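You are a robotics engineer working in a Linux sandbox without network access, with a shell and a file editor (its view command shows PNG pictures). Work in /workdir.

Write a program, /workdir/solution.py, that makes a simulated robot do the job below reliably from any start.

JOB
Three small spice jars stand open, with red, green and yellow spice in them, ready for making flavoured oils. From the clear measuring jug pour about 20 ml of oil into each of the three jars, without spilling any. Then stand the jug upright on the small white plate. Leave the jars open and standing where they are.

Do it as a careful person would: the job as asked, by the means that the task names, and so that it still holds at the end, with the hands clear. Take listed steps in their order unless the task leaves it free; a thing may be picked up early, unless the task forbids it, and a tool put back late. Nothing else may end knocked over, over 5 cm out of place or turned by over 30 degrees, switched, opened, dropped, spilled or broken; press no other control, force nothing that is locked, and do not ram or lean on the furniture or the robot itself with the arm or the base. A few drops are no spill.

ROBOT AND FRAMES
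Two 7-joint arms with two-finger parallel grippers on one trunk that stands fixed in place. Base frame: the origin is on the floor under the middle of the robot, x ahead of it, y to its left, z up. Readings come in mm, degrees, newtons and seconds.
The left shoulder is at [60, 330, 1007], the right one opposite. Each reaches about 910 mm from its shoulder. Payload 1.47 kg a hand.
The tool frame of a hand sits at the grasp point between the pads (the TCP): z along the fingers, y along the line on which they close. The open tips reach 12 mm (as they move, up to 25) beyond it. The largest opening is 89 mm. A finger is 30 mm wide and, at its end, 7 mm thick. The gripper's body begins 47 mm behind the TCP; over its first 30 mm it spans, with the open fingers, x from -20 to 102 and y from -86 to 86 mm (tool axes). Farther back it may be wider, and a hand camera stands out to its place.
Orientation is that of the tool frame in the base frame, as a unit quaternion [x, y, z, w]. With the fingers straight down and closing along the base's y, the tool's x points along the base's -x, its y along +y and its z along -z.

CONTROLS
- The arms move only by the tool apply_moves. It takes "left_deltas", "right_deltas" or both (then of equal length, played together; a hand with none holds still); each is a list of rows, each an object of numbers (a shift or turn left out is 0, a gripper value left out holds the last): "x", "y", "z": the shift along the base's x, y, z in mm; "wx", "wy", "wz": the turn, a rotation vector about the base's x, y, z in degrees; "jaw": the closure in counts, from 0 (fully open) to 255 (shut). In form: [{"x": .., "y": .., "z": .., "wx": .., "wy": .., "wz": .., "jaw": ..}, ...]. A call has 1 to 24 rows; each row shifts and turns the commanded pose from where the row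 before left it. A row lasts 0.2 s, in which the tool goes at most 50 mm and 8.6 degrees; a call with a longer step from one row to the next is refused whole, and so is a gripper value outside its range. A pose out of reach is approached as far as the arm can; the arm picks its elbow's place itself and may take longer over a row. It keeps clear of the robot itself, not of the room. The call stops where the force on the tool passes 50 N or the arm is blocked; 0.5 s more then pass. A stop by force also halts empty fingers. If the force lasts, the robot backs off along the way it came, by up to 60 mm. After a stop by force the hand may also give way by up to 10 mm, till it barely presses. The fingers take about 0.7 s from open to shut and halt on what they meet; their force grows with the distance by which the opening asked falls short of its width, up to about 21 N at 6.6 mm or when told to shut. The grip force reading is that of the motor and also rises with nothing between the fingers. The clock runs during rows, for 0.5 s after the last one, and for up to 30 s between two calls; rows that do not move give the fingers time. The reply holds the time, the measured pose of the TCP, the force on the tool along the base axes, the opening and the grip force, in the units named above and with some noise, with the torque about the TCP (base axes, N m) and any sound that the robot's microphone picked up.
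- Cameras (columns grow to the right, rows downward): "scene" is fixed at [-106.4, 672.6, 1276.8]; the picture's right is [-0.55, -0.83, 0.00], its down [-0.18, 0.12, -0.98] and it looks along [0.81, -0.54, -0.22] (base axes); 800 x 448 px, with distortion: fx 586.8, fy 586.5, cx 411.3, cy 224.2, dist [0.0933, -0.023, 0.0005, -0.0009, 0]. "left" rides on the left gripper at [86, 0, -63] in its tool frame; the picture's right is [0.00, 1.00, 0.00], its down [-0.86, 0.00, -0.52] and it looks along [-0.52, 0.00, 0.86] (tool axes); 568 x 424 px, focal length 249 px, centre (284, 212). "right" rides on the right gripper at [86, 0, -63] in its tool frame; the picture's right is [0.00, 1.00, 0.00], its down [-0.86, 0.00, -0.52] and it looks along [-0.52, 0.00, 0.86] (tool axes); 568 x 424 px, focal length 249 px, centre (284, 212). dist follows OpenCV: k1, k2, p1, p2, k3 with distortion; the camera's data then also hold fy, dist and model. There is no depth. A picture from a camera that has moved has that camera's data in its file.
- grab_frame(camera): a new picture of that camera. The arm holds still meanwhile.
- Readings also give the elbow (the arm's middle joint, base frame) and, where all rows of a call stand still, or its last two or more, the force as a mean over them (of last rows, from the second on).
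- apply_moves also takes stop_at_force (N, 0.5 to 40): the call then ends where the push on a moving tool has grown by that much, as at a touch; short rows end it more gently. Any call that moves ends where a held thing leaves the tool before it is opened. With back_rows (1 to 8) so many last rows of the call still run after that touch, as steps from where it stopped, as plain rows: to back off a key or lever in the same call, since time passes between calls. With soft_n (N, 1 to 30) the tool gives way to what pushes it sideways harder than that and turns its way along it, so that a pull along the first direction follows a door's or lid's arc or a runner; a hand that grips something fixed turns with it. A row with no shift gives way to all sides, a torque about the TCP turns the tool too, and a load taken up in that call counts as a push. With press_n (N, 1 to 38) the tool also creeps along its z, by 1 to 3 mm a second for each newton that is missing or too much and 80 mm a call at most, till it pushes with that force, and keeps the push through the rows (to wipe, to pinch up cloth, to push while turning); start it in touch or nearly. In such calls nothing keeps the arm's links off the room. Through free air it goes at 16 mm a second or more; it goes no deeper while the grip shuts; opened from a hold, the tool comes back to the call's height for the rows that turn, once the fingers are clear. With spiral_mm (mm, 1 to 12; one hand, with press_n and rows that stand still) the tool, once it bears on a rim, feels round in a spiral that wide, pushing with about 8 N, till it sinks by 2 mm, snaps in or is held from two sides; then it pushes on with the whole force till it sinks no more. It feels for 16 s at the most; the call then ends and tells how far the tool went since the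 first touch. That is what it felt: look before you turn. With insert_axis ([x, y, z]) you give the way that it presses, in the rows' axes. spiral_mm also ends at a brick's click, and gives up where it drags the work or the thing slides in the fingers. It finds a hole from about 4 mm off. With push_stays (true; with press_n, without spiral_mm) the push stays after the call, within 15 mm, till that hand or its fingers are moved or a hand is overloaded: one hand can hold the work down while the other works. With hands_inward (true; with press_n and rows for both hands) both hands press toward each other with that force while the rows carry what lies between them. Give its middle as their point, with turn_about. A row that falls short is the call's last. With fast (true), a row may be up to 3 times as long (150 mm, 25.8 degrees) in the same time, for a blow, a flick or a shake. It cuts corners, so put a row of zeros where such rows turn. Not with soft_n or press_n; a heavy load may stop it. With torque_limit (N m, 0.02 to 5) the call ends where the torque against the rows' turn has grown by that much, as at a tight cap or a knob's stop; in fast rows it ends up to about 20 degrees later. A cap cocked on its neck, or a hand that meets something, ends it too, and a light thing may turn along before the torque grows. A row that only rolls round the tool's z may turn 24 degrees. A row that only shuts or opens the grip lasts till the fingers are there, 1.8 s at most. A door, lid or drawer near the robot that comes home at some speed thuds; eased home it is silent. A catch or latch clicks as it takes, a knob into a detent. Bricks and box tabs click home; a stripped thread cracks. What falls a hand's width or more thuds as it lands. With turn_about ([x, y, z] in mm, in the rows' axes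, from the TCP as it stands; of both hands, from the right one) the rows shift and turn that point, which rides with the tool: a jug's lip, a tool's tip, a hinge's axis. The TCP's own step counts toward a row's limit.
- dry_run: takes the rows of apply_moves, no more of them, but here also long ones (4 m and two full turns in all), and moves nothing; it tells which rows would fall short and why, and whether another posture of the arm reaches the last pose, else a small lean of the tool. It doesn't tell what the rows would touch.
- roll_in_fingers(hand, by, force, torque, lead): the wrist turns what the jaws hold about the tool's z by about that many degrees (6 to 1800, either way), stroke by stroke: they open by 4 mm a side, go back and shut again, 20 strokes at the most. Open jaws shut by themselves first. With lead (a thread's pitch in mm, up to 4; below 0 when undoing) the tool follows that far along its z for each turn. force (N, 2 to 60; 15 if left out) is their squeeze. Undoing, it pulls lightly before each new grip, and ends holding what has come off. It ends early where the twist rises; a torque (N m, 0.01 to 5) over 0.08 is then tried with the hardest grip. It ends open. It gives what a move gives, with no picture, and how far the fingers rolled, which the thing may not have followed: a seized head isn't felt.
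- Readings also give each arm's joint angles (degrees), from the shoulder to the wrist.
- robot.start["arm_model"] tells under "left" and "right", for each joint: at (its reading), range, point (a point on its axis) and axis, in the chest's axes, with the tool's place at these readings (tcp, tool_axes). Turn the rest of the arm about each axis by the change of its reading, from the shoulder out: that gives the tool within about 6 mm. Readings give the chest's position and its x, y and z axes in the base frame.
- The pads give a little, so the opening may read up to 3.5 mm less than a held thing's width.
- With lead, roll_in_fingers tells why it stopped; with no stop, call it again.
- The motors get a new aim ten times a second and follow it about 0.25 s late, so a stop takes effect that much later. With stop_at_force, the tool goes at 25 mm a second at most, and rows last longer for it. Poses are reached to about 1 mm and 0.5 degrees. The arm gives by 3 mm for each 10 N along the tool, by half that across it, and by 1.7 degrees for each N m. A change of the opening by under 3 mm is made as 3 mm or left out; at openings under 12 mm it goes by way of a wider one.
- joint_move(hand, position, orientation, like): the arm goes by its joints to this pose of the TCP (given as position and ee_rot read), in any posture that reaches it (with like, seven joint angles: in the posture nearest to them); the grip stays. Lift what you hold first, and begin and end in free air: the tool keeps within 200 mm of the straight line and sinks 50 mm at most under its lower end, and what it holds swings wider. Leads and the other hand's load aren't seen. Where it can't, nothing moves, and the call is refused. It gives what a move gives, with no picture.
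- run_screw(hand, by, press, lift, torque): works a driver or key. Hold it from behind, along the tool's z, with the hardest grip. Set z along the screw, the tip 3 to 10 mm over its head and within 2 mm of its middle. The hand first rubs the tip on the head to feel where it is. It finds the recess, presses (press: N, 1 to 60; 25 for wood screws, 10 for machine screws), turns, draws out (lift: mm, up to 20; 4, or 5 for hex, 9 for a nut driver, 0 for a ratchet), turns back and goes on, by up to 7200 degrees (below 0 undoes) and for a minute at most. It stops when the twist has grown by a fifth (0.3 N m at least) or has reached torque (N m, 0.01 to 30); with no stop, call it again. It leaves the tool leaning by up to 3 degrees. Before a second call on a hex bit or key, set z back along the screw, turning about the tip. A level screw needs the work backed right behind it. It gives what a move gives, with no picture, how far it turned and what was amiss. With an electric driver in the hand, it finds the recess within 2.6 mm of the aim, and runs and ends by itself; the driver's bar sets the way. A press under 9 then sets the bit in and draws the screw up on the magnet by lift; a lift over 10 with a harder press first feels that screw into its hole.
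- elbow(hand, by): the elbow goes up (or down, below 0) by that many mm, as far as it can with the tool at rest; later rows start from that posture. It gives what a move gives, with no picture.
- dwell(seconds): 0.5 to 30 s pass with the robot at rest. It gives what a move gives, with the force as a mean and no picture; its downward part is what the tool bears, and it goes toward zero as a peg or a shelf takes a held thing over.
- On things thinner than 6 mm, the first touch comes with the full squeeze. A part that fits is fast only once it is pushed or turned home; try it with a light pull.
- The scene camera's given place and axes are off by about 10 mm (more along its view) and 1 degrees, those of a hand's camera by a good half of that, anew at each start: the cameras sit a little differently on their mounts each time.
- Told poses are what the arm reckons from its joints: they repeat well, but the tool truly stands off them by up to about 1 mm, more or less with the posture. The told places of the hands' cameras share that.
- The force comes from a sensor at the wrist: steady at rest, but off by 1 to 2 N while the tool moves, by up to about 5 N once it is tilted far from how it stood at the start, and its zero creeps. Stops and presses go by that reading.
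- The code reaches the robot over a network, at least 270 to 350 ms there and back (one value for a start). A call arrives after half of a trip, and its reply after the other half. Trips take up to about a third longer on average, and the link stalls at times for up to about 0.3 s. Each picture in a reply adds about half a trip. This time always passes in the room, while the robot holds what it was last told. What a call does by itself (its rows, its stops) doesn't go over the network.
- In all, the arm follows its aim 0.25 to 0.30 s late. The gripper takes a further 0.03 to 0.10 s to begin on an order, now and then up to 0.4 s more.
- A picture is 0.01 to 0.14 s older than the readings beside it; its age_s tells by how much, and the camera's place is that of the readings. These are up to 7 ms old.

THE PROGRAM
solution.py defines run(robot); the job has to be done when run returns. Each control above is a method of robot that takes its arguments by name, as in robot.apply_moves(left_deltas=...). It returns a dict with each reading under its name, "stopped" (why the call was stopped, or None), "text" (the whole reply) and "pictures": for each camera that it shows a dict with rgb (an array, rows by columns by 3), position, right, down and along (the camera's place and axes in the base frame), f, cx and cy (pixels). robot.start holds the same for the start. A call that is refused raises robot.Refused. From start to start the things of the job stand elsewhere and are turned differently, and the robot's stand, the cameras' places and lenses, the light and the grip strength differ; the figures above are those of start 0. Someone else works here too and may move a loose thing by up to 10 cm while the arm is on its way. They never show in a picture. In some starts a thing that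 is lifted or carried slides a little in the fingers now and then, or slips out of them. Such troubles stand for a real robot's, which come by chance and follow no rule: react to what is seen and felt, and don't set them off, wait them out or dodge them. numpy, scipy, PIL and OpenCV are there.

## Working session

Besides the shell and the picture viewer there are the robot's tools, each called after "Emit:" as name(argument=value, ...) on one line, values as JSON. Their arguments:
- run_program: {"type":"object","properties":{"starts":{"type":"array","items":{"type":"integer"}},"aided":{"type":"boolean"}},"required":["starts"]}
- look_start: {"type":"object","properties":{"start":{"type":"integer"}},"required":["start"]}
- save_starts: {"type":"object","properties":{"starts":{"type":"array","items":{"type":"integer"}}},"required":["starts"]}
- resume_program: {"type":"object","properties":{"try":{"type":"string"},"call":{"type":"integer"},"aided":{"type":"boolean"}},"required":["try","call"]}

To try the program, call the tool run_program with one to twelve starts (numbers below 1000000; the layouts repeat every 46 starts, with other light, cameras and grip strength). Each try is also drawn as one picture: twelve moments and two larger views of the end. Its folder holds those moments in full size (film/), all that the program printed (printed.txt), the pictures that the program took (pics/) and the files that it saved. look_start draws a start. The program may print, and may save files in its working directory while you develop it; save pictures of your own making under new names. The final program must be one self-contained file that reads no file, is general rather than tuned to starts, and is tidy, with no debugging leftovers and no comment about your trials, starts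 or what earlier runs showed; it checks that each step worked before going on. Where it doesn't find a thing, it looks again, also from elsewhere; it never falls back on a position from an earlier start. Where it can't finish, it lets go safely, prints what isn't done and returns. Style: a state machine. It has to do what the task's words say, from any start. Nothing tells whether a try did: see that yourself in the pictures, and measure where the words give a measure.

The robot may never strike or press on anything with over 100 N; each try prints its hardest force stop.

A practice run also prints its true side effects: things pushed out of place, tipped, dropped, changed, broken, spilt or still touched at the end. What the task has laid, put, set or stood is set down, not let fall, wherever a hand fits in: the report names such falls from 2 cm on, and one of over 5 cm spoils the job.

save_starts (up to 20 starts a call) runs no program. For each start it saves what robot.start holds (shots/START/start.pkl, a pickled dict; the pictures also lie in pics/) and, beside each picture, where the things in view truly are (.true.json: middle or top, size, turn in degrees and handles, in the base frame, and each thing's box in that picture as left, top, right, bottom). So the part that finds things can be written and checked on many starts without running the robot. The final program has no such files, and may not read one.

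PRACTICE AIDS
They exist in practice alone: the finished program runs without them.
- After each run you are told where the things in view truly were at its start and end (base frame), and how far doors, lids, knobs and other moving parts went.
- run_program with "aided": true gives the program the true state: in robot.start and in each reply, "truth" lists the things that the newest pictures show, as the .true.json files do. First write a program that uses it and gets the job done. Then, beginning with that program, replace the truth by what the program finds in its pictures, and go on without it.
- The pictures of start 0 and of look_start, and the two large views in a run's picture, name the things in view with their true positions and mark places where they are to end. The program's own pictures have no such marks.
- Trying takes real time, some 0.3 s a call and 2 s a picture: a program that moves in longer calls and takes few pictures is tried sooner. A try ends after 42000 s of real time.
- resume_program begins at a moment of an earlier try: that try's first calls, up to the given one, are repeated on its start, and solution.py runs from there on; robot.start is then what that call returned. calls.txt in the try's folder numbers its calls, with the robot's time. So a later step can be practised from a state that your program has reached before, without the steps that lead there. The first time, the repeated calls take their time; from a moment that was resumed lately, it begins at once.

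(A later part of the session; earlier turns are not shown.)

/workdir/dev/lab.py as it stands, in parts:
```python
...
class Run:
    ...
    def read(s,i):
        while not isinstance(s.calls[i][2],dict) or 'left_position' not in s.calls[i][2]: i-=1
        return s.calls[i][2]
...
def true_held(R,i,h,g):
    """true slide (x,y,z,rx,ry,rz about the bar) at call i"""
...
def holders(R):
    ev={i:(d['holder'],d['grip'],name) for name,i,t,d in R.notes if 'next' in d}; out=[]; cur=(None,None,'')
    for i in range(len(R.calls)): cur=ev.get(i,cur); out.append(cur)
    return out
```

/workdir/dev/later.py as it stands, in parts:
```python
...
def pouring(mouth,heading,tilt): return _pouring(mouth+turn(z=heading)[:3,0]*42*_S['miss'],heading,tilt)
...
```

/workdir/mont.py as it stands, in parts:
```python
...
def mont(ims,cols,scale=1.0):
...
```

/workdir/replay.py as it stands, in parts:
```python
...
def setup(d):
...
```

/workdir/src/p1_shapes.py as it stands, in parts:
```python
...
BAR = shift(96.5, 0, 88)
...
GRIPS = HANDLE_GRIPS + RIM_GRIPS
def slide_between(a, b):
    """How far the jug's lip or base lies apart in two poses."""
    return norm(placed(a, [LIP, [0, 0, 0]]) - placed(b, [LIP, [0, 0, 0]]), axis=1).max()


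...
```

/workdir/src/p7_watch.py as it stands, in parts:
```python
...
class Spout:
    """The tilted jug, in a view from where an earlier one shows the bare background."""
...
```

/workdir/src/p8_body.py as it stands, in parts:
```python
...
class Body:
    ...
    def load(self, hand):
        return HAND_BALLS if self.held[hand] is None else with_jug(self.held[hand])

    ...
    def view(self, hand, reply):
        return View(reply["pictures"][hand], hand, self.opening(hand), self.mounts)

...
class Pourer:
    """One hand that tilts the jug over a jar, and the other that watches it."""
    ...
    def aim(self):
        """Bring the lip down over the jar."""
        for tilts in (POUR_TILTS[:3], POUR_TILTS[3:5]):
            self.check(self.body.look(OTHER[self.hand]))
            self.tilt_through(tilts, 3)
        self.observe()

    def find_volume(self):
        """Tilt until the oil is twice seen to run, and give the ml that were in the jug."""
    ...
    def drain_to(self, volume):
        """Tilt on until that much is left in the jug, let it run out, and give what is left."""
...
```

View /workdir/v/p039_0.png

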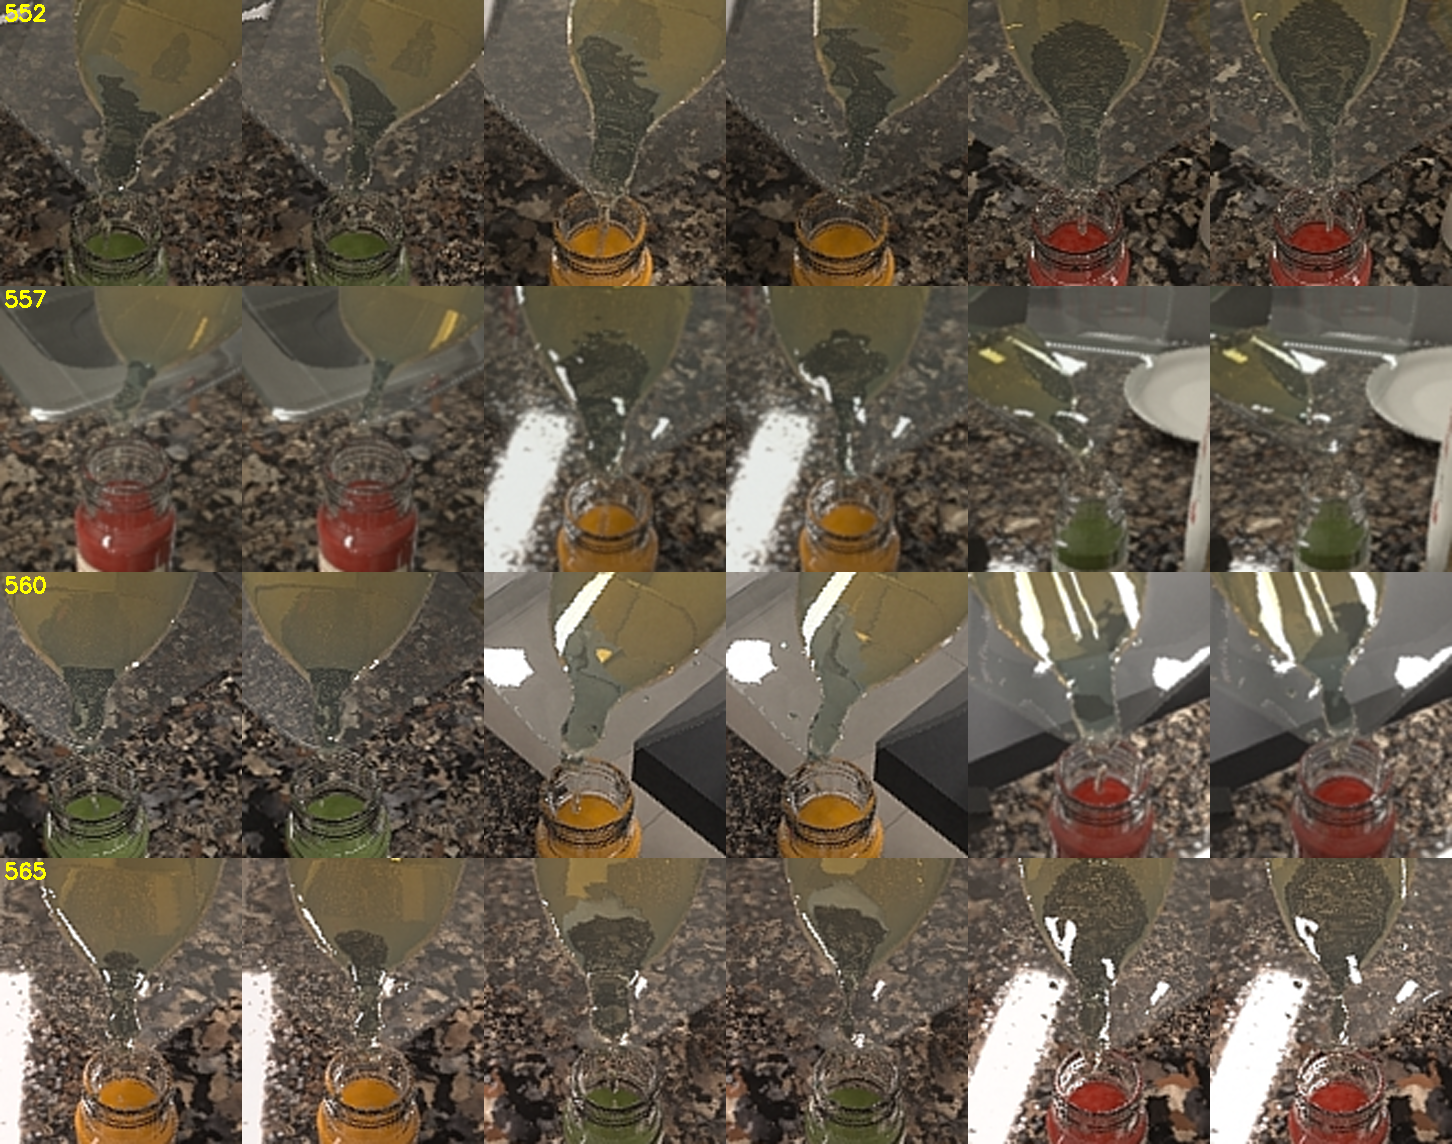

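View /workdir/v/p039_1.png

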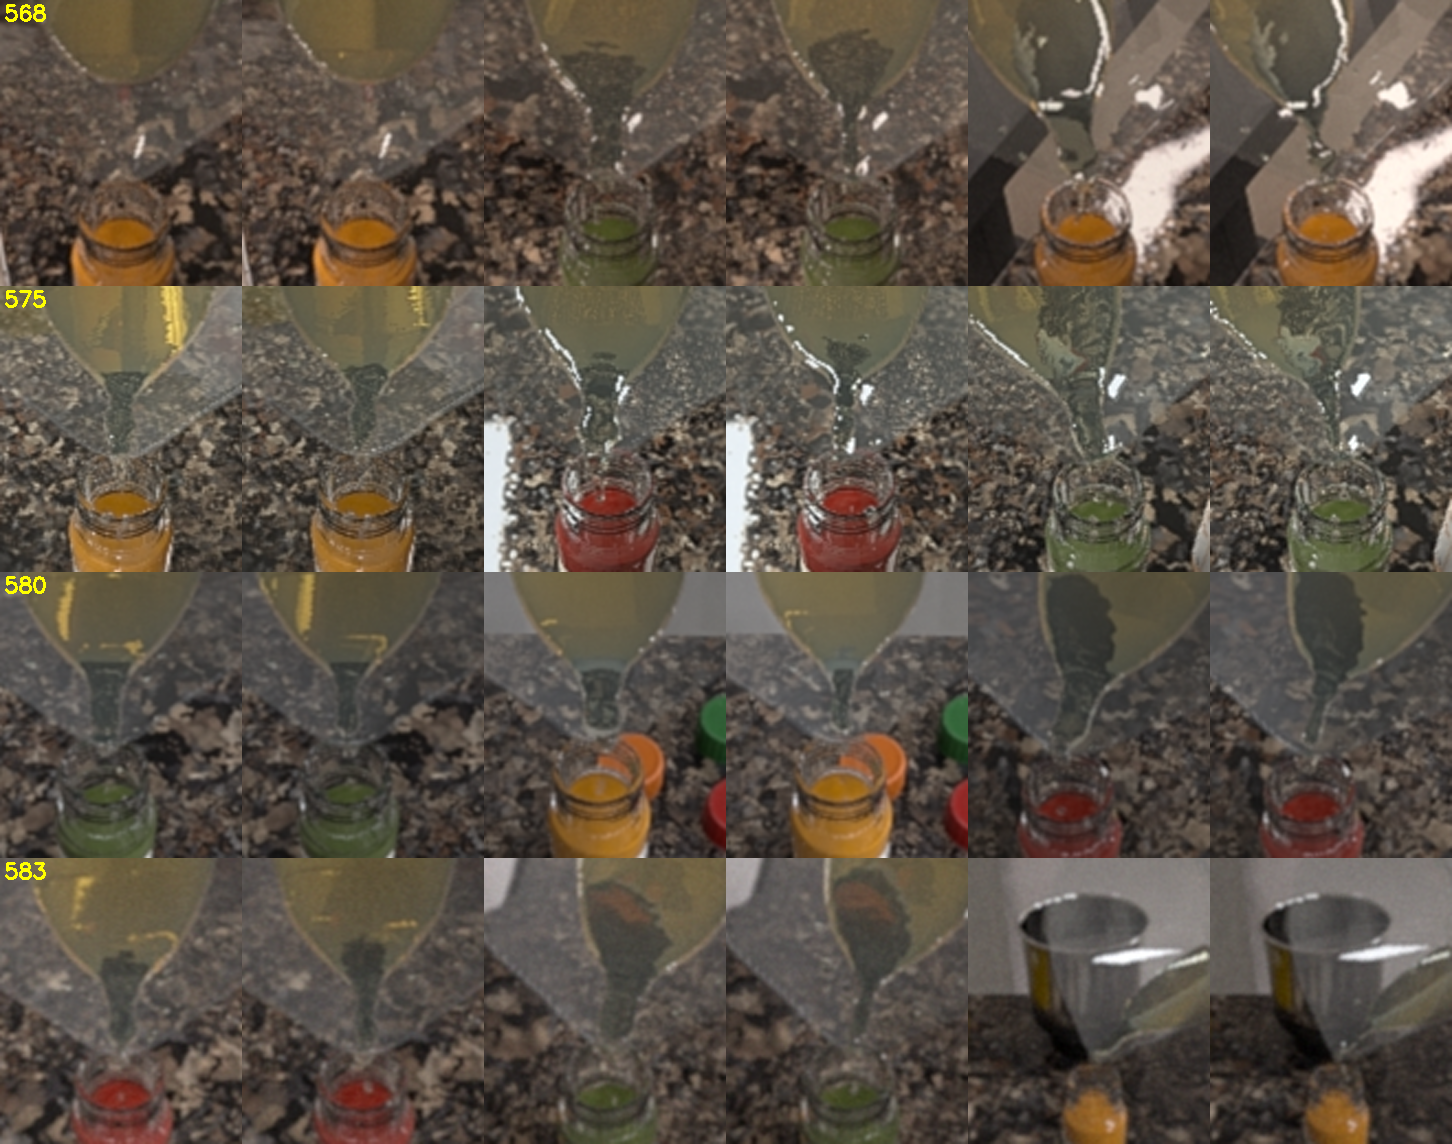

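View /workdir/v/p039_2.png

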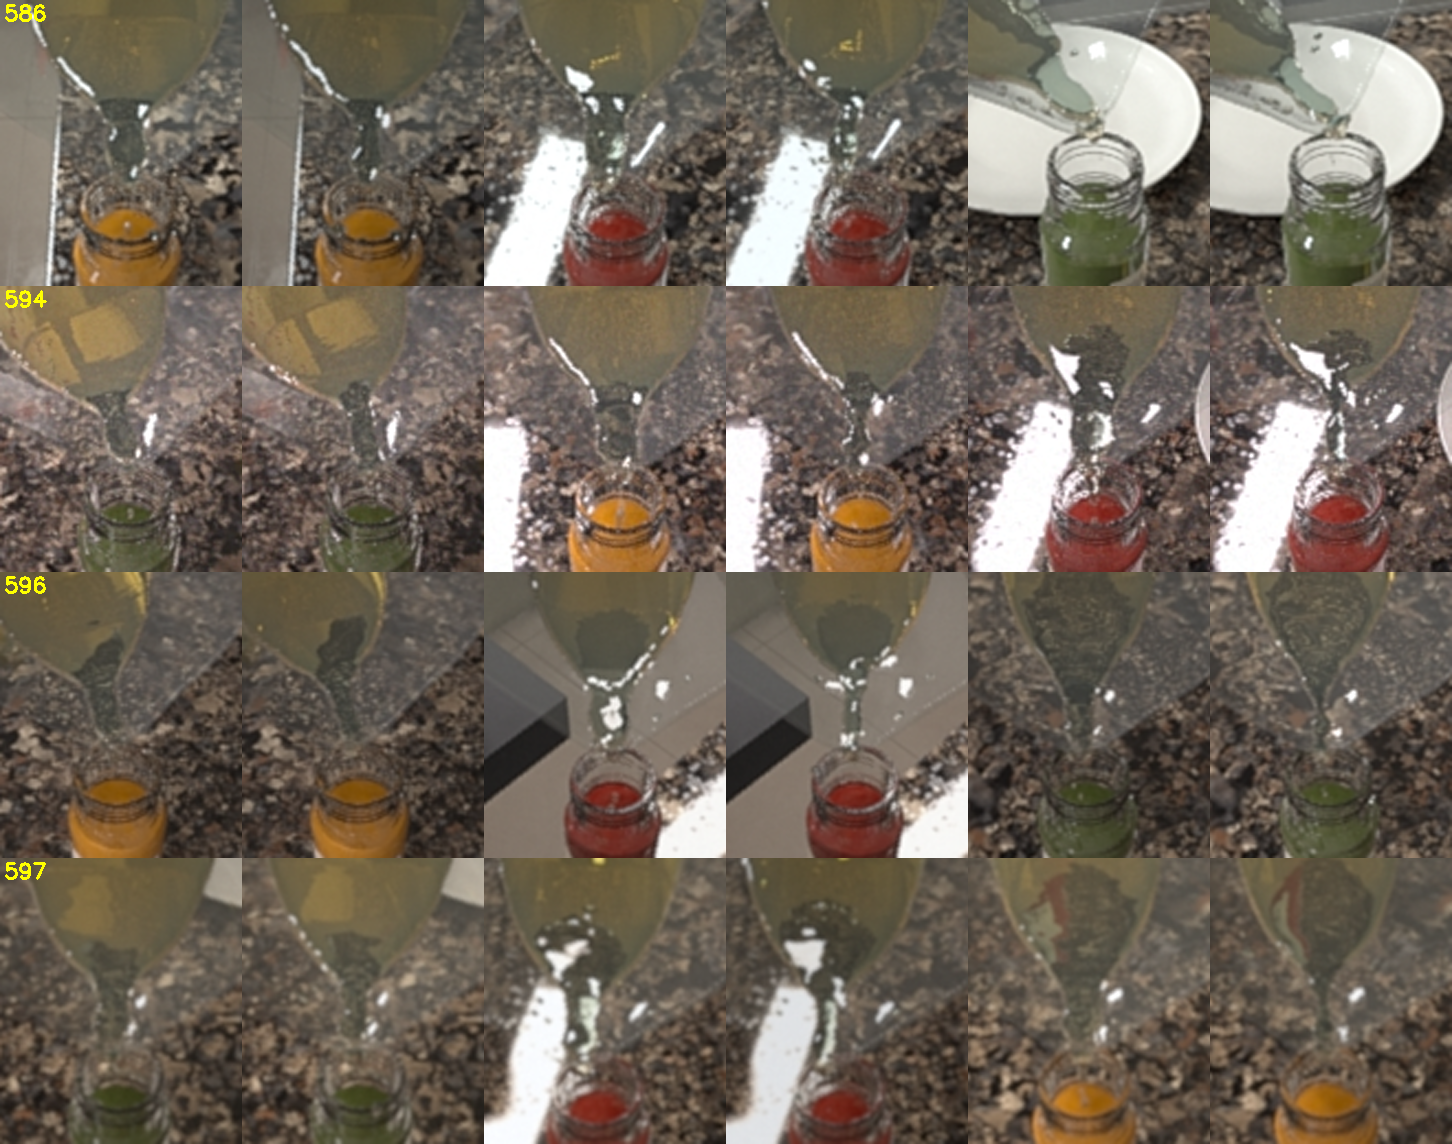

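```bash
cd /workdir; ls keep/039_start568/pics | grep png | sort -n | tr '\n' ' '; echo; cat keep/039_start568/printed.txt; sed -n '40,122p' keep/039_start568/calls.txt | tr '\n' ';'; cat mont.py; cat dev/lab.py
```

```text
000_left.png 000_right.png 000_scene.png 008_right.png 011_right.png 013_right.png 016_right.png 018_right.png 021_right.png 025_left.png 027_left.png 030_left.png 032_left.png 035_left.png 039_left.png 041_left.png 044_left.png 046_left.png 049_left.png 051_left.png 062_left.png 075_left.png 077_left.png 079_left.png 082_left.png 084_left.png 087_left.png 099_right.png 102_right.png 103_right.png 107_right.png 109_right.png 114_right.png 118_right.png 122_right.png 125_right.png 128_right.png 132_right.png 135_right.png 139_right.png 142_right.png 145_right.png 149_right.png 152_right.png 155_right.png 158_right.png 161_right.png 164_right.png 168_right.png 171_right.png 182_left.png 184_left.png 186_left.png 188_left.png 190_left.png 193_left.png 203_right.png 206_right.png 207_right.png 210_right.png 213_right.png 215_right.png 217_right.png 220_right.png 224_right.png 227_right.png 230_right.png 239_right.png 242_right.png 243_right.png 247_right.png 249_right.png 253_right.png 256_right.png 259_right.png 263_right.png 266_right.png 269_right.png 271_right.png 274_right.png 277_right.png 281_right.png 284_right.png 292_right.png 295_right.png 296_right.png 299_right.png 301_right.png 306_right.png 309_right.png 312_right.png 315_right.png 318_right.png 321_right.png 324_right.png 328_right.png 331_right.png 334_right.png 337_right.png 340_right.png 343_right.png 345_right.png 349_right.png 352_right.png 355_right.png 358_right.png 365_left.png 375_left.png 378_left.png 380_left.png 382_left.png 384_left.png 386_left.png 396_right.png 399_right.png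 400_right.png 403_right.png 405_right.png 407_right.png 409_right.png 412_right.png 416_right.png 419_right.png 422_right.png 429_left.png 440_left.png 442_left.png 444_left.png 446_left.png 
poured about 20 ml into the red jar
SET_ASIDE: the left hand did not get there (stopped in row 16 (left hand): the held thing left the tool; the commanded pose is now the measured one)
the jug has slipped out of the fingers
POUR: no oil has run
POUR: no oil has run
poured about 19 ml into the green jar
poured about 21 ml into the yellow jar
the jug stands on the plate
40 84.5 s grab_frame;41 86.7 s apply_moves;42 88.5 s dwell;43 90.1 s apply_moves;44 91.5 s apply_moves;45 93.3 s dwell;46 96.6 s apply_moves;47 104.3 s apply_moves;48 104.6 s grab_frame;49 107.9 s apply_moves;50 113.6 s apply_moves;51 115.5 s apply_moves;52 116.8 s apply_moves;53 117.9 s apply_moves;54 119.8 s dwell;55 123.6 s apply_moves;56 125.5 s dwell;57 127.8 s apply_moves;58 128.2 s grab_frame;59 130.2 s apply_moves;60 130.6 s grab_frame;61 132.6 s apply_moves;62 132.9 s grab_frame;63 135.0 s apply_moves;64 135.4 s grab_frame;65 141.9 s apply_moves;66 142.3 s grab_frame;67 145.4 s apply_moves;68 145.8 s grab_frame;69 148.1 s apply_moves;70 150.0 s dwell;71 151.5 s apply_moves;72 152.8 s apply_moves;73 154.7 s dwell;74 158.0 s apply_moves;75 163.3 s apply_moves;76 168.5 s apply_moves;77 168.8 s grab_frame;78 172.1 s apply_moves;79 174.0 s dwell;80 174.3 s grab_frame;81 174.9 s grab_frame;82 181.0 s apply_moves;83 182.3 s apply_moves;84 182.7 s grab_frame;85 185.6 s apply_moves;86 185.9 s grab_frame;87 187.9 s apply_moves;88 189.6 s apply_moves;89 191.6 s dwell;90 192.0 s grab_frame;91 193.7 s apply_moves;92 195.5 s apply_moves;93 197.4 s dwell;94 197.7 s grab_frame;95 200.2 s apply_moves;96 202.1 s dwell;97 202.5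 s grab_frame;98 204.8 s apply_moves;99 206.6 s dwell;100 207.0 s grab_frame;101 209.6 s apply_moves;102 211.5 s dwell;103 211.8 s grab_frame;104 214.6 s apply_moves;105 216.4 s dwell;106 216.7 s grab_frame;107 219.4 s apply_moves;108 221.3 s dwell;109 221.7 s grab_frame;110 224.4 s apply_moves;111 226.4 s dwell;112 226.7 s grab_frame;113 229.3 s apply_moves;114 231.1 s dwell;115 231.5 s grab_frame;116 234.1 s apply_moves;117 236.1 s dwell;118 236.4 s grab_frame;119 238.9 s apply_moves;120 240.8 s dwell;121 241.2 s grab_frame;122 243.7 s apply_moves;import cv2,numpy as np,sys
def mont(ims,cols,scale=1.0):
    ims=[cv2.resize(i,None,fx=scale,fy=scale,interpolation=cv2.INTER_AREA if scale<1 else cv2.INTER_CUBIC) for i in ims]
    h=max(i.shape[0] for i in ims); w=max(i.shape[1] for i in ims)
    rows=(len(ims)+cols-1)//cols
    o=np.zeros((rows*h,cols*w,3),np.uint8)
    for k,i in enumerate(ims):
        if i.ndim==2: i=cv2.cvtColor(i,cv2.COLOR_GRAY2BGR)
        o[k//cols*h:k//cols*h+i.shape[0],k%cols*w:k%cols*w+i.shape[1]]=i
    return o
def plot(series,path,size=(1200,500),dots=False):
    W,H=size; im=np.full((H,W,3),255,np.uint8)
    xs=np.concatenate([s[0] for s in series]); ys=np.concatenate([s[1] for s in series])
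    x0,x1,y0,y1=xs.min(),xs.max(),ys.min(),ys.max()
    f=lambda x,y:np.c_[60+(np.asarray(x)-x0)/(x1-x0)*(W-80),H-30-(np.asarray(y)-y0)/(y1-y0)*(H-50)].astype(np.int32)
    for y in np.linspace(y0,y1,9):
        p=f([x0,x1],[y,y]); cv2.line(im,tuple(p[0]),tuple(p[1]),(220,220,220)); cv2.putText(im,'%.3g'%y,(2,p[0,1]),0,.4,(0,0,0))
    for x in np.linspace(x0,x1,11):
        p=f([x,x],[y0,y1]); cv2.line(im,tuple(p[0]),tuple(p[1]),(220,220,220)); cv2.putText(im,'%.4g'%x,(p[0,0]-10,H-10),0,.4,(0,0,0))
    C=[(200,0,0),(0,0,220),(0,150,0),(0,0,0),(200,0,200),(0,170,220),(170,170,0),(120,120,120)]
    for k,s in enumerate(series):
        p=f(*s[:2])
        if dots:
            for q in p: cv2.circle(im,tuple(q),2,C[k%8],-1)
        else: cv2.polylines(im,[p],False,C[k%8],1,cv2.LINE_AA)
    cv2.imwrite(path,im)
import pickle,glob,time,sys,os,re
sys.path.insert(0,'/workdir')
from mont import mont,plot
exec(compile(''.join(open(f).read() for f in sorted(glob.glob('/workdir/src/p*.py'))),'sol','exec'))
def load(d,recal=False):
    n=int(d.split('start')[1]); L=pickle.load(open(d+'/log.pkl','rb')); s=pickle.load(open('shots/%d/start.pkl'%n,'rb'))
    mounts={h:np.eye(4) for h in HANDS}
    S=[View(s['pictures'][h],h,88.8,mounts) for h in HANDS]; J=[]
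    for l in L: (S if l['tag']=='s' else J).append(View(l['pic'],l['cam'],l['read'][l['cam']+'_grip_width'],mounts))
    T={}
    for l in L:
        for t in l['truth']: T[(t['name'],tuple(t['centre']))]=t
    if recal or not os.path.exists(d+'/cal.pkl'):
        z=calibrate(S,900.); pickle.dump((z,dict(mounts)),open(d+'/cal.pkl','wb'))
    z,m=pickle.load(open(d+'/cal.pkl','rb')); mounts.update(m)
    return S,J,z,list(T.values())
DIRS=sorted(glob.glob('runs/019_*'),key=lambda d:int(d.split('start')[1]))
def true_jug(T):
    t=[t for t in T if 'jug' in t['name']][0]; a=np.radians(t['yaw']); return np.r_[np.array(t['centre'][:2])-16*np.array([np.cos(a),np.sin(a)]),t['yaw']]
def true_jar_parts(T,z): return [np.r_[ring(24,0,12),ring(24,100,12)]+[*t['centre'][:2],z] for t in T if t['name']=='spice jar']
wrap=lambda a:(a+180)%360-180
def planner(n):
    d='runs/019_start%d'%n; S,J,z,T=load(d); tj=true_jug(T); st=pickle.load(open('shots/%d/start.pkl'%n,'rb'))
    R=Room(Counter(S,z),dict(zip(SPICES,[np.array(t['centre'][:2]) for t in T if t['name']=='spice jar'])),[np.array(t['centre'][:2]) for t in T if 'plate' in t['name']][0],tj[:2])
    R.jug=R.counter.standing(*tj); return Planner({h:Arm(st,h) for h in HANDS},R),R
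class Run:
    def __init__(s,d):
        s.d=d if '/' in d else sorted(glob.glob('runs/*'+d))[-1]; s.calls,s.notes=pickle.load(open(s.d+'/rec.pkl','rb'))
        s.mounts=([n[3]['mounts'] for n in s.notes if 'mounts' in n[3]] or [{h:np.eye(4) for h in HANDS}])[-1]
        F=[f for f in sorted(glob.glob(s.d+'/pics/*.png'),key=lambda f:int(os.path.basename(f).split('_')[0])) if '/000_' not in f]
        s.files=dict(zip([i for i,c in enumerate(s.calls) if c[0]=='grab_frame'],F))
    def read(s,i):
        while not isinstance(s.calls[i][2],dict) or 'left_position' not in s.calls[i][2]: i-=1
        return s.calls[i][2]
    def reply(s,i):
        o=s.calls[i][2]
        return {**o,'pictures':{c:{**p,'rgb':cv2.imread(s.files[i] if i else s.d+'/pics/000_%s.png'%c)[...,::-1].copy()} for c,p in o['pictures'].items()}}
    def view(s,i):
        while s.calls[i][0]!='grab_frame': i-=1
        h=s.calls[i][1]['camera']; return View(s.reply(i)['pictures'][h],h,s.read(i)[h+'_grip_width'],s.mounts)
    def tool(s,i,h): r=s.read(i); return pose(r[h+'_position'],Rotation.from_quat(r[h+'_ee_rot']).as_matrix())
    def truth(s,i,name):
        while s.calls[i][0]!='grab_frame': i-=1
        return [t for t in s.calls[i][2].get('truth') or [] if name in t['name']]
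def observations(R):
    out=[]
    for name,i,t,d in R.notes:
        if name=='watch' and 'next' in d: bg=i
        if name=='fit': F=d; fi=i
        if name=='observe' and 'error' not in d: out.append(dict(d,i=fi,bg=bg,t=t,tool=F['tool'],held=F['held'],fitted=F['fitted'],contrast=F['contrast']))
    return out
def dots(im,v,parts,col):
    for p,n,w in zip(*outline(v,parts,5)):
        if w>0: cv2.circle(im,tuple(p.round().astype(int)),0,col)
def slid6(g,x): return GRIPS[g].held@BAR@shift(*x[:3])@turn(*x[3:])@inv(BAR)
def true_held(R,i,h,g):
    """true slide (x,y,z,rx,ry,rz about the bar) at call i"""
    T=[t for t in (R.calls[i][2].get('truth') or []) if 'jug' in t['name']] if isinstance(R.calls[i][2],dict) else []
    if not T: return None
    t=T[0]; tool=R.tool(i,h)
    def res(x):
        J=tool@slid6(g,x); P=placed(J,np.concatenate(JUG))
        return np.r_[placed(J,[16,0,72.5])-t['centre'],placed(J,[97,0,80.5])-t['handles'][0],tilt_of(J)-t.get('tilt',0),wrap(np.degrees(np.arctan2(J[1,0],J[0,0]))-t['yaw']),(np.abs(J[2,:3])@[173,120,145]-np.diff(t['foot_top_z'])[0])*.7,x[3]*.08,x[4]*1.5,x[5]*.05]
    return least_squares(res,np.full(6,.1)).x
def holders(R):
    ev={i:(d['holder'],d['grip'],name) for name,i,t,d in R.notes if 'next' in d}; out=[]; cur=(None,None,'')
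    for i in range(len(R.calls)): cur=ev.get(i,cur); out.append(cur)
    return out
```

```bash
cd /workdir; python3 - <<'E'
from pv import *
d='keep/039_start568/pics/'
N=['087_left','109_right','139_right','171_right','182_left','184_left','186_left','188_left','193_left']
ims=[]
for n in N:
    im=cv2.imread(d+n+'.png'); j=json.load(open(d+n+'.json')); cv2.putText(im,n,(4,20),0,.7,(0,255,255),2); ims.append(im); print(n,j['position'])
cv2.imwrite('v/s568.png',mont(ims,3,0.9))
E
```

```text
087_left [565.1, 285.9, 1132.5]
109_right [342.7, 14.9, 1175.3]
139_right [342.7, 14.9, 1175.3]
171_right [342.7, 14.9, 1175.3]
182_left [407.6, 115.3, 1248.5]
184_left [453.0, 228.4, 1248.3]
186_left [557.6, 169.5, 1248.2]
188_left [514.2, 60.0, 1247.5]
193_left [362.9, 226.7, 1134.0]
```

View /workdir/v/s568.png

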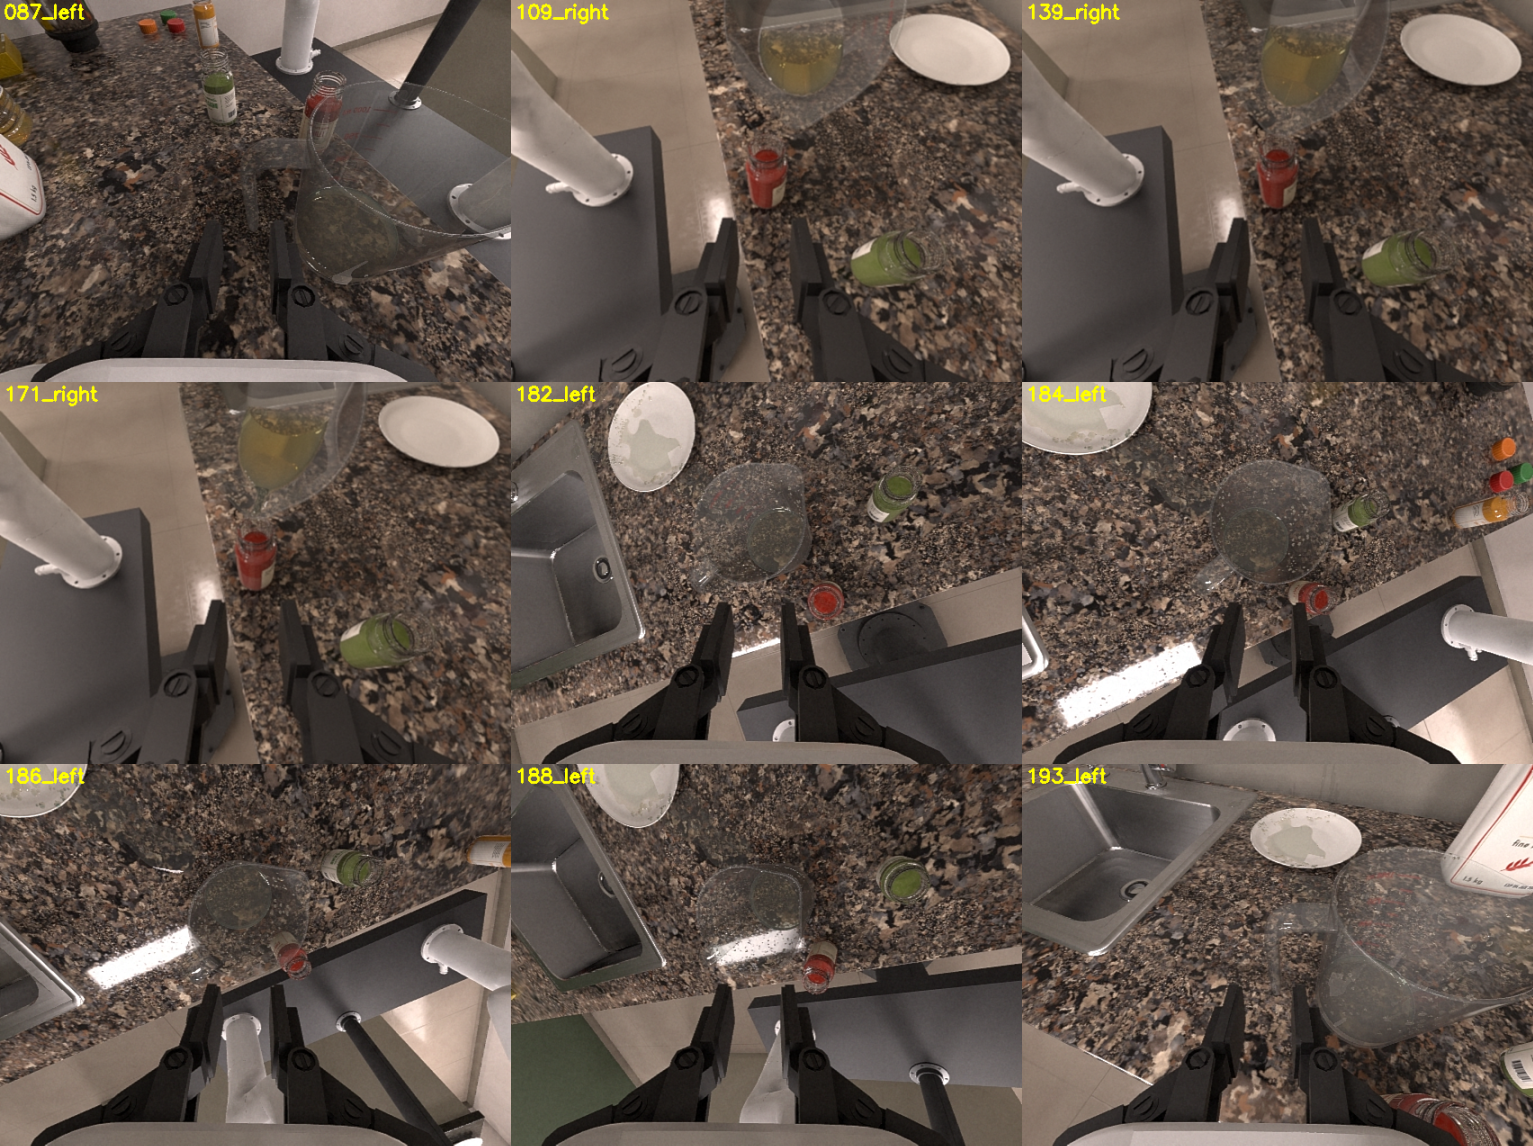

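```bash
cd /workdir; cat replay.py; echo ------; cat replay2.py; echo -----; cat inhand.py; echo ----; cat dev/dbg.py; echo ---; cat t52.py; cat keep/039_start568/pics/171_right.json
```

```text
"""rebuild the pours of clean runs from their pictures -> v/rp_<run>.pkl"""
from pv import *
def setup(d):
    P=pics(d); mounts={h:np.eye(4) for h in HANDS}
    V=[view(p,mounts) for p in P[:13]]
    for v in V[:2]: v.opening=88.8
    level=calibrate(V,900.); jars={c:find_jar(V,level,c) for c in SPICES}
    out=[]
    for g in groups(d):
        vs=[view(p,mounts) for p in g]; bg=vs[0]
        c=min(jars,key=lambda c:norm(bg.project(np.r_[jars[c],level+10])-bg.centre))
        mouth=np.r_[(jars[c]+fit_jar([bg],level,c,jars[c])[0])/2,level+100]
        best=[]
        for hd in Planner.HEADINGS:
            for gi in (0,1):
                held=GRIPS[gi].held; tool=pouring(mouth,hd,62)@inv(held)
                try: s=Spout(vs[3],bg,tool,held)
                except Exception: continue
                e=Silhouettes([s.view],[s.glass],[s.clear],3.5)
                hand=bg.cover(moved(Spout.HAND,tool)); diff=np.abs(blur(vs[3].gray,2)-blur(bg.gray,2))
                best.append((e.contrast(moved(JUG[:2],tool@held))+0.002*(diff[hand].mean() if hand.any() else 0),hd,gi))
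        best=sorted([b for b in best if np.isfinite(b[0])],reverse=True)
        fits=[]
        for _,hd,gi in best[:6]:
            held=GRIPS[gi].held; tool=pouring(mouth,hd,62)@inv(held); f,cn=Spout(vs[3],bg,tool,held).fit(held); fits.append((cn-0.003*slide_between(f,held)+_*.3,hd,gi))
        _,hd,gi=max(f for f in fits if np.isfinite(f[0]))
        out.append(dict(colour=c,mouth=mouth,heading=hd,grip=gi,pics=g,mounts=mounts,level=level))
    return out
if __name__=='__main__':
    for d in sys.argv[1:]:
        o=setup(d); pickle.dump(o,open('v/rp_%s.pkl'%os.path.basename(d),'wb')); print(d,[(p['colour'],p['heading'],p['grip']) for p in o],flush=True)
------
"""run the Pourer's own logic on saved pictures with an ideal arm"""
from pv import *
import pv
class Out(Exception): pass
class FakeBody:
    def __init__(s,p):
        s.p=p; s.k=1; s.held={'left':GRIPS[p['grip']].held,'right':None}; s.way_out={}; s.T=pouring(p['mouth'],p['heading'],0)@inv(s.held['left'])
    def tool(s,h): return s.T
    def move(s,h,goals,*a): s.T=goals[-1]
    def wait(s,t): pass
    def look(s,h):
        if s.k>=len(s.p['pics']): raise Out
        s.k+=1; return view(s.p['pics'][s.k-1],s.p['mounts'])
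def replay(name):
    PP=pickle.load(open('v/rp_%s.pkl'%name,'rb')); volume=None; res=[]
    for n,p in enumerate(PP):
        b=FakeBody(p); P=Pourer(b,'left',p['mouth'],p['heading'],view(p['pics'][0],p['mounts']),lambda v:None); log=[]; N=len(p['pics'])
        def observe():
            v,held=b.look('right'),b.held['left']; sp=Spout(v,P.background,b.T,held); f,c=sp.fit(held); tool=b.T
            if norm(placed(f,LIP)-placed(held,LIP))>2: b.held['left']=held=f; P.tilt_through([P.asked],3)
            (P.front,edge),gr=sp.front(held),sp.groove(held); P.sees_front=edge>.1
            dry=np.median(P.dry_grooves[-4:] or [gr],axis=0); r=ridge(gr-dry)
            if not P.has_run: P.dry_grooves.append(gr); P.has_run=(n==0 and b.k==N-5) or (n>0 and b.k>=N-4)
            log.append(dict(k=b.k-1,tool=tool,held=held,fitted=f,c=c,tilt=tilt_of(tool@held),front=P.front,edge=edge,r=r))
        P.observe=observe
        try:
            P.aim(); keep=(volume or P.find_volume())-DOSE; volume=P.drain_to(keep)
        except Out: volume=oil_volume(P.tilt)
        p['log']=log; res.append(p)
        print(name[-3:],n,p['colour'][0],int(p['heading']),'V %.0f'%volume,'c %.2f'%np.median([l['c'] for l in log]),' '.join('%.1f:%.0f/%.0f/%.0f'%(l['tilt'],l['front'],100*l['edge'],1000*l['r']) for l in log[-13 if n==0 else -5:(-3 if n==0 else None)]),flush=True)
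    pickle.dump(res,open('v/rq_%s.pkl'%name,'wb'))
if __name__=='__main__':
    for a in sys.argv[1:]: replay(os.path.basename(a))
-----
exec(open('dev/lab.py').read())
for a in sys.argv[1:]:
    R=Run(a); print(a); last=None; H=holders(R); lastt=None
    for i,c in enumerate(R.calls):
        h,g,st=H[i]
        if not h: last=None; continue
        if R.read(i)[h+'_grip_width']>20 or g>1: continue
        x=true_held(R,i,h,g)
        if x is None: continue
        if last is None or np.abs(x-last)[[2,5]].max()>2.6:
            n=[len(v) for q,v in c[1].items() if 'deltas' in q and q.startswith(h)]
            print('  %d t%.0f %s%d after %s rows%s tilt%.0f'%(i,R.read(i)['time'],h[0],g,st,n,tilt_of(R.tool(i,h)@GRIPS[g].held)),x.round().astype(int)); last=x
----

import pickle as _pk, traceback as _tb, time as _tm
class _Rec:
    def __init__(s, r): s.r=r; s.start=r.start; s.Refused=r.Refused; s.log=[('start',{},s.slim(r.start))]
    def slim(s,o): return {**o,'wall':_tm.time(),'pictures':{c:{k:v for k,v in p.items() if k!='rgb'} for c,p in (o.get('pictures') or {}).items()}}
    def __getattr__(s,n):
        def f(**k):
            try: o=getattr(s.r,n)(**k)
            except s.r.Refused as e: s.log.append((n,k,str(e))); raise
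            s.log.append((n,k,s.slim(o))); return o
        return f
_N=[]
def _wrap(cls,name,fn):
    old=getattr(cls,name)
    def new(*a,**k):
        try: r=old(*a,**k)
        except Exception as e: _N.append((name,len(_R.log)-1,_R.log[-1][2].get('time') if isinstance(_R.log[-1][2],dict) else None,dict(error=repr(e)))); raise
        _N.append((name,len(_R.log)-1,_J.body.readings['time'],fn(r,*a))); return r
    setattr(cls,name,new)
def _state(r,j):
    R=j.room
    return dict(next=r.name,todo=list(j.todo),holder=j.holder,grip=j.grip and [g is j.grip for g in GRIPS].index(True),volume=j.volume,mounts=dict(j.body.mounts),
        **(dict(level=R.level,jars=dict(R.jars),plate=R.plate,jug=R.jug) if R else {}))
for _s in State:
    if _s.name!='DONE': _wrap(Job,_s.name.lower(),_state)
_wrap(Spout,'fit',lambda r,s,h:dict(held=h,fitted=r[0],contrast=r[1],tool=s.tool))
_ridge=ridge
def ridge(p):
    r=_ridge(p); _N.append(('rivulet',0,0,dict(r=r))); return r
_wrap(Pourer,'observe',lambda r,p:dict(asked=p.asked,tilt=p.tilt,front=p.fronts[-1],running=p.runs[-1],mouth=p.mouth,heading=p.heading,hand=p.hand,held=p.body.held[p.hand]))
_sj=shows_jug
def shows_jug(v,jug):
    r=_sj(v,jug); _N.append(('shows_jug',len(_R.log)-1,0,dict(r=r,jug=jug))); return r
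_wrap(Job,'check_plate',lambda r,j,v:{})
def run(robot):
    global _R,_J
    _R=_Rec(robot); _J=Job(_R); t=_tm.process_time()
    try: _J.run()
    except Exception: print(_tb.format_exc()[-700:])
    finally: _pk.dump((_R.log,_N),open('rec.pkl','wb'))
    print('calls',len(_R.log),'t',_J.body.readings['time'],'cpu',round(_tm.process_time()-t),'left ml',_J.volume and round(_J.volume))
---
exec(open('dev/lab.py').read())
for d in sorted(glob.glob('keep/%s_*'%sys.argv[1])):
    R=Run(d); O=observations(R); rr=[n[3]['r'] for n in R.notes if n[0]=='rivulet']
    for o,r in zip(O,rr): o['r']=r
    print(d[14:],'watches',''.join(n[3].get('next','!')[0] for n in R.notes if n[0]=='watch'))
    for b in sorted({o['bg'] for o in O}):
        P=[o for o in O if o['bg']==b]; bg=R.view(b); eye=bg.frame[:3,3]-P[0]['mouth']
        print('   hd %d ask %.0f slope %.0f dist %.0f c %.2f'%(P[0]['heading'],askance(np.degrees(np.arctan2(eye[1],eye[0])),P[0]['heading']),np.degrees(np.arcsin(eye[2]/norm(eye))),norm(eye),np.median([o['contrast'] for o in P])),' '.join('%.1f:%.0f/%.0f'%(o['tilt'],o['front'],1000*o['r']) for o in (P if len(P)<9 else P[:3]+P[-10:-3])))
{"position": [342.7, 14.9, 1175.3], "right": [0.9657, -0.26, 0.0004], "down": [-0.2343, -0.8706, -0.4324], "along": [0.1128, 0.4176, -0.9016], "f": 248.9, "cx": 284.0, "cy": 212.0, "age_s": 0.046}
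```

```bash
cd /workdir; cat > t54.py <<'E'
from replay import *
d='keep/039_start568'
o=setup(d); p=o[0]; print([(q['colour'],q['heading'],q['grip']) for q in o])
pickle.dump(o,open('v/rp_039_start568.pkl','wb'))
class Out(Exception): pass
class FB:
    def __init__(s,p):
        s.p=p; s.k=1; s.held={'left':GRIPS[p['grip']].held,'right':None}; s.way_out={}; s.T=pouring(p['mouth'],p['heading'],0)@inv(s.held['left'])
    def tool(s,h): return s.T
    def move(s,h,goals,*a): s.T=goals[-1]
    def wait(s,t): pass
    def look(s,h):
        if s.k>=len(s.p['pics']): raise Out
        s.k+=1; return view(s.p['pics'][s.k-1],s.p['mounts'])
def x6(g,f):
    M=inv(BAR)@inv(GRIPS[g].held)@f@BAR; return np.r_[M[:3,3],Rotation.from_matrix(M[:3,:3]).as_rotvec(degrees=True)]
for g in (0,1):
  p['grip']=g
  b=FB(p); P=Pourer(b,'left',p['mouth'],p['heading'],view(p['pics'][0],p['mounts']),lambda v:None)
  old=Spout.fit
  def fit(s,h):
    r=old(s,h); print(b.k,'asked %.1f'%P.asked,'c %.2f'%r[1],x6(g,r[0]).round(1),'slide %.1f'%slide_between(r[0],GRIPS[g].held)); return r
  Spout.fit=fit
  try: P.aim(); print(P.drain_to(P.find_volume()-20))
  except (Out,Trouble) as e: print(repr(e))
  Spout.fit=old
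  break
E
python3 t54.py
```

```text
[('red', np.float64(60.0), 0), ('yellow', np.float64(30.0), 1), ('yellow', np.float64(75.0), 0), ('green', np.float64(75.0), 1), ('yellow', np.float64(135.0), 0)]
4 asked 58.0 c 0.30 [  0.2  -5.3 -13.4   5.3  -0.2   4. ] slide 26.6
5 asked 59.8 c 0.27 [ 0.2 -4.4 -9.8  6.6 -0.1  3.7] slide 24.5
6 asked 61.3 c 0.29 [-0.2 -2.7 -9.2  6.3 -0.2  4.6] slide 24.9
7 asked 62.4 c 0.29 [ 0.4 -4.6 -8.4  7.2 -0.1  3.2] slide 23.2
8 asked 63.3 c 0.26 [-0.2 -2.6 -9.3  7.5 -0.1  4. ] slide 24.1
9 asked 64.1 c 0.28 [  0.4  -3.2 -10.4   7.4  -0.1   3.8] slide 24.6
10 asked 64.8 c 0.28 [  0.6  -3.1 -10.9   7.5  -0.1   3.7] slide 24.6
11 asked 65.4 c 0.28 [  0.4  -3.4 -11.    6.6  -0.1   4. ] slide 24.7
12 asked 65.9 c 0.29 [  0.6  -3.4 -11.6   7.6  -0.1   3.8] slide 25.7
13 asked 66.2 c 0.28 [  1.   -2.5 -13.3   7.9  -0.1   4. ] slide 26.5
14 asked 66.6 c 0.25 [  1.1  -2.6 -12.4   7.7  -0.1   3.9] slide 25.7
15 asked 66.9 c 0.25 [  0.8  -2.2 -12.6   7.9  -0.1   4. ] slide 26.1
16 asked 67.3 c 0.24 [  0.8  -3.2 -11.1   7.7  -0.1   3.5] slide 24.5
17 asked 67.6 c 0.25 [  0.7  -3.3 -10.9   7.7  -0.1   3.5] slide 24.6
18 asked 68.4 c 0.25 [  0.7  -4.3 -11.3   7.   -0.1   3.3] slide 24.3
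19 asked 68.9 c 0.24 [  0.6  -3.7 -11.8   7.4  -0.1   3.3] slide 24.5
20 asked 68.9 c 0.24 [  0.6  -3.9 -11.1   6.7  -0.1   3.3] slide 23.6
21 asked 68.9 c 0.24 [  0.5  -4.2 -11.2   5.7  -0.1   2.8] slide 21.9
22 asked 68.9 c 0.25 [  0.5  -4.  -10.9   6.2  -0.1   2.9] slide 22.0
141.00924255585565
numpy/_core/fromnumeric.py:3860: RuntimeWarning: Mean of empty slice.
  return _methods._mean(a, axis=axis, dtype=dtype,
numpy/_core/_methods.py:136: RuntimeWarning: invalid value encountered in divide
  ret = um.true_divide(
```

```bash
cd /workdir; timeout 500 python3 inhand.py runs/021_start13 runs/033_start18 2>&1 | tail -50; python3 - <<'E'
exec(open('dev/lab.py').read())
for d in sorted(glob.glob('runs/0*')):
    if not os.path.exists(d+'/rec.pkl'): continue
    try: calls,notes=pickle.load(open(d+'/rec.pkl','rb'))
    except Exception as e: continue
    for i,c in enumerate(calls):
        if isinstance(c[2],dict) and c[2].get('stopped') and 'left the tool' in c[2]['stopped']: print(d,i,c[2]['time'],c[2]['stopped'][:60],c[2].get('sound'),[k for k in c[2] if 'sound' in k or 'heard' in k])
E
```

```text
runs/021_start13
  46 t99 l0 after choose rows[12] tilt2 [ 0  0  0 -1  0  0]
  320 t481 l0 after choose rows[23] tilt1 [ 0  4 -9 -3  0  1]
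  348 t554 l0 after choose rows[] tilt1 [  0   5 -12 -10   0   2]
  382 t649 l0 after choose rows[14] tilt2 [  0   8 -15 -21   0   2]
  405 t710 l0 after choose rows[14] tilt2 [ -17  -63 -141  -12   -8   28]
runs/033_start18
  46 t98 l0 after choose rows[12] tilt2 [0 0 0 0 0 0]
  47 t104 l0 after choose rows[24] tilt2 [ 0 -2 -6  1  0  4]
  97 t188 l0 after watch rows[5] tilt72 [ -1  -3 -10   1   0   3]
  143 t283 l0 after watch rows[4] tilt5 [  0  -4 -13   2   0   2]
  150 t308 l0 after approach rows[24] tilt4 [  1  -7 -18  -7  -2   2]
  161 t332 l0 after choose rows[24] tilt1 [  1  -7 -20 -15  -3   6]
  162 t333 l0 after approach rows[2] tilt0 [  2  -7 -23 -17   1   7]
  169 t349 l0 after watch rows[24] tilt37 [  2 -11 -19   9  -2   8]
  176 t360 l0 after watch rows[4] tilt73 [ -1 -13 -18  16   0   4]
  192 t389 l0 after watch rows[24] tilt42 [ -36   30 -304   64    5  -98]
runs/021_start13 405 709.8 stopped in row 7 (left hand): the held thing left the tool;  None ['heard']
runs/033_start18 192 389.3 stopped in row 16 (left hand): the held thing left the tool; None ['heard']
runs/033_start5 282 509.0 stopped in row 5 (left hand): the held thing left the tool;  None ['heard']
```

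```bash
cd /workdir; cat > t55.py <<'E'
exec(open('dev/lab.py').read())
import warnings; warnings.simplefilter('ignore')
OUT={}
for d in sorted(glob.glob('runs/0[23]*')):
    if not os.path.exists(d+'/rec.pkl') or int(d[5:8])<21: continue
    try: R=Run(d); H=holders(R)
    except Exception as e: continue
    holds=[]; cur=None
    for i,c in enumerate(R.calls):
        h,g,st=H[i]
        if not isinstance(c[2],dict): continue
        if not h or g is None or g>1 or R.read(i)[h+'_grip_width']>20: cur=None; continue
        if cur is None: cur=[]; holds.append(cur)
        r=R.read(i)
        try: x=true_held(R,i,h,g)
        except Exception: x=None
        cur.append(dict(i=i,t=r['time'],h=h,g=g,st=st,call=c[0],x=x,w=r[h+'_grip_width'],tool=R.tool(i,h),F=r[h+'_force'],M=r[h+'_torque'],ff=r[h+'_finger_force'],moved=(h+'_deltas') in c[1],heard=r.get('heard'),stopped=r.get('stopped')))
    OUT[d]=holds
pickle.dump(OUT,open('v/holds.pkl','wb')); print(len(OUT))
E
timeout 570 python3 t55.py
```

```text
82
```

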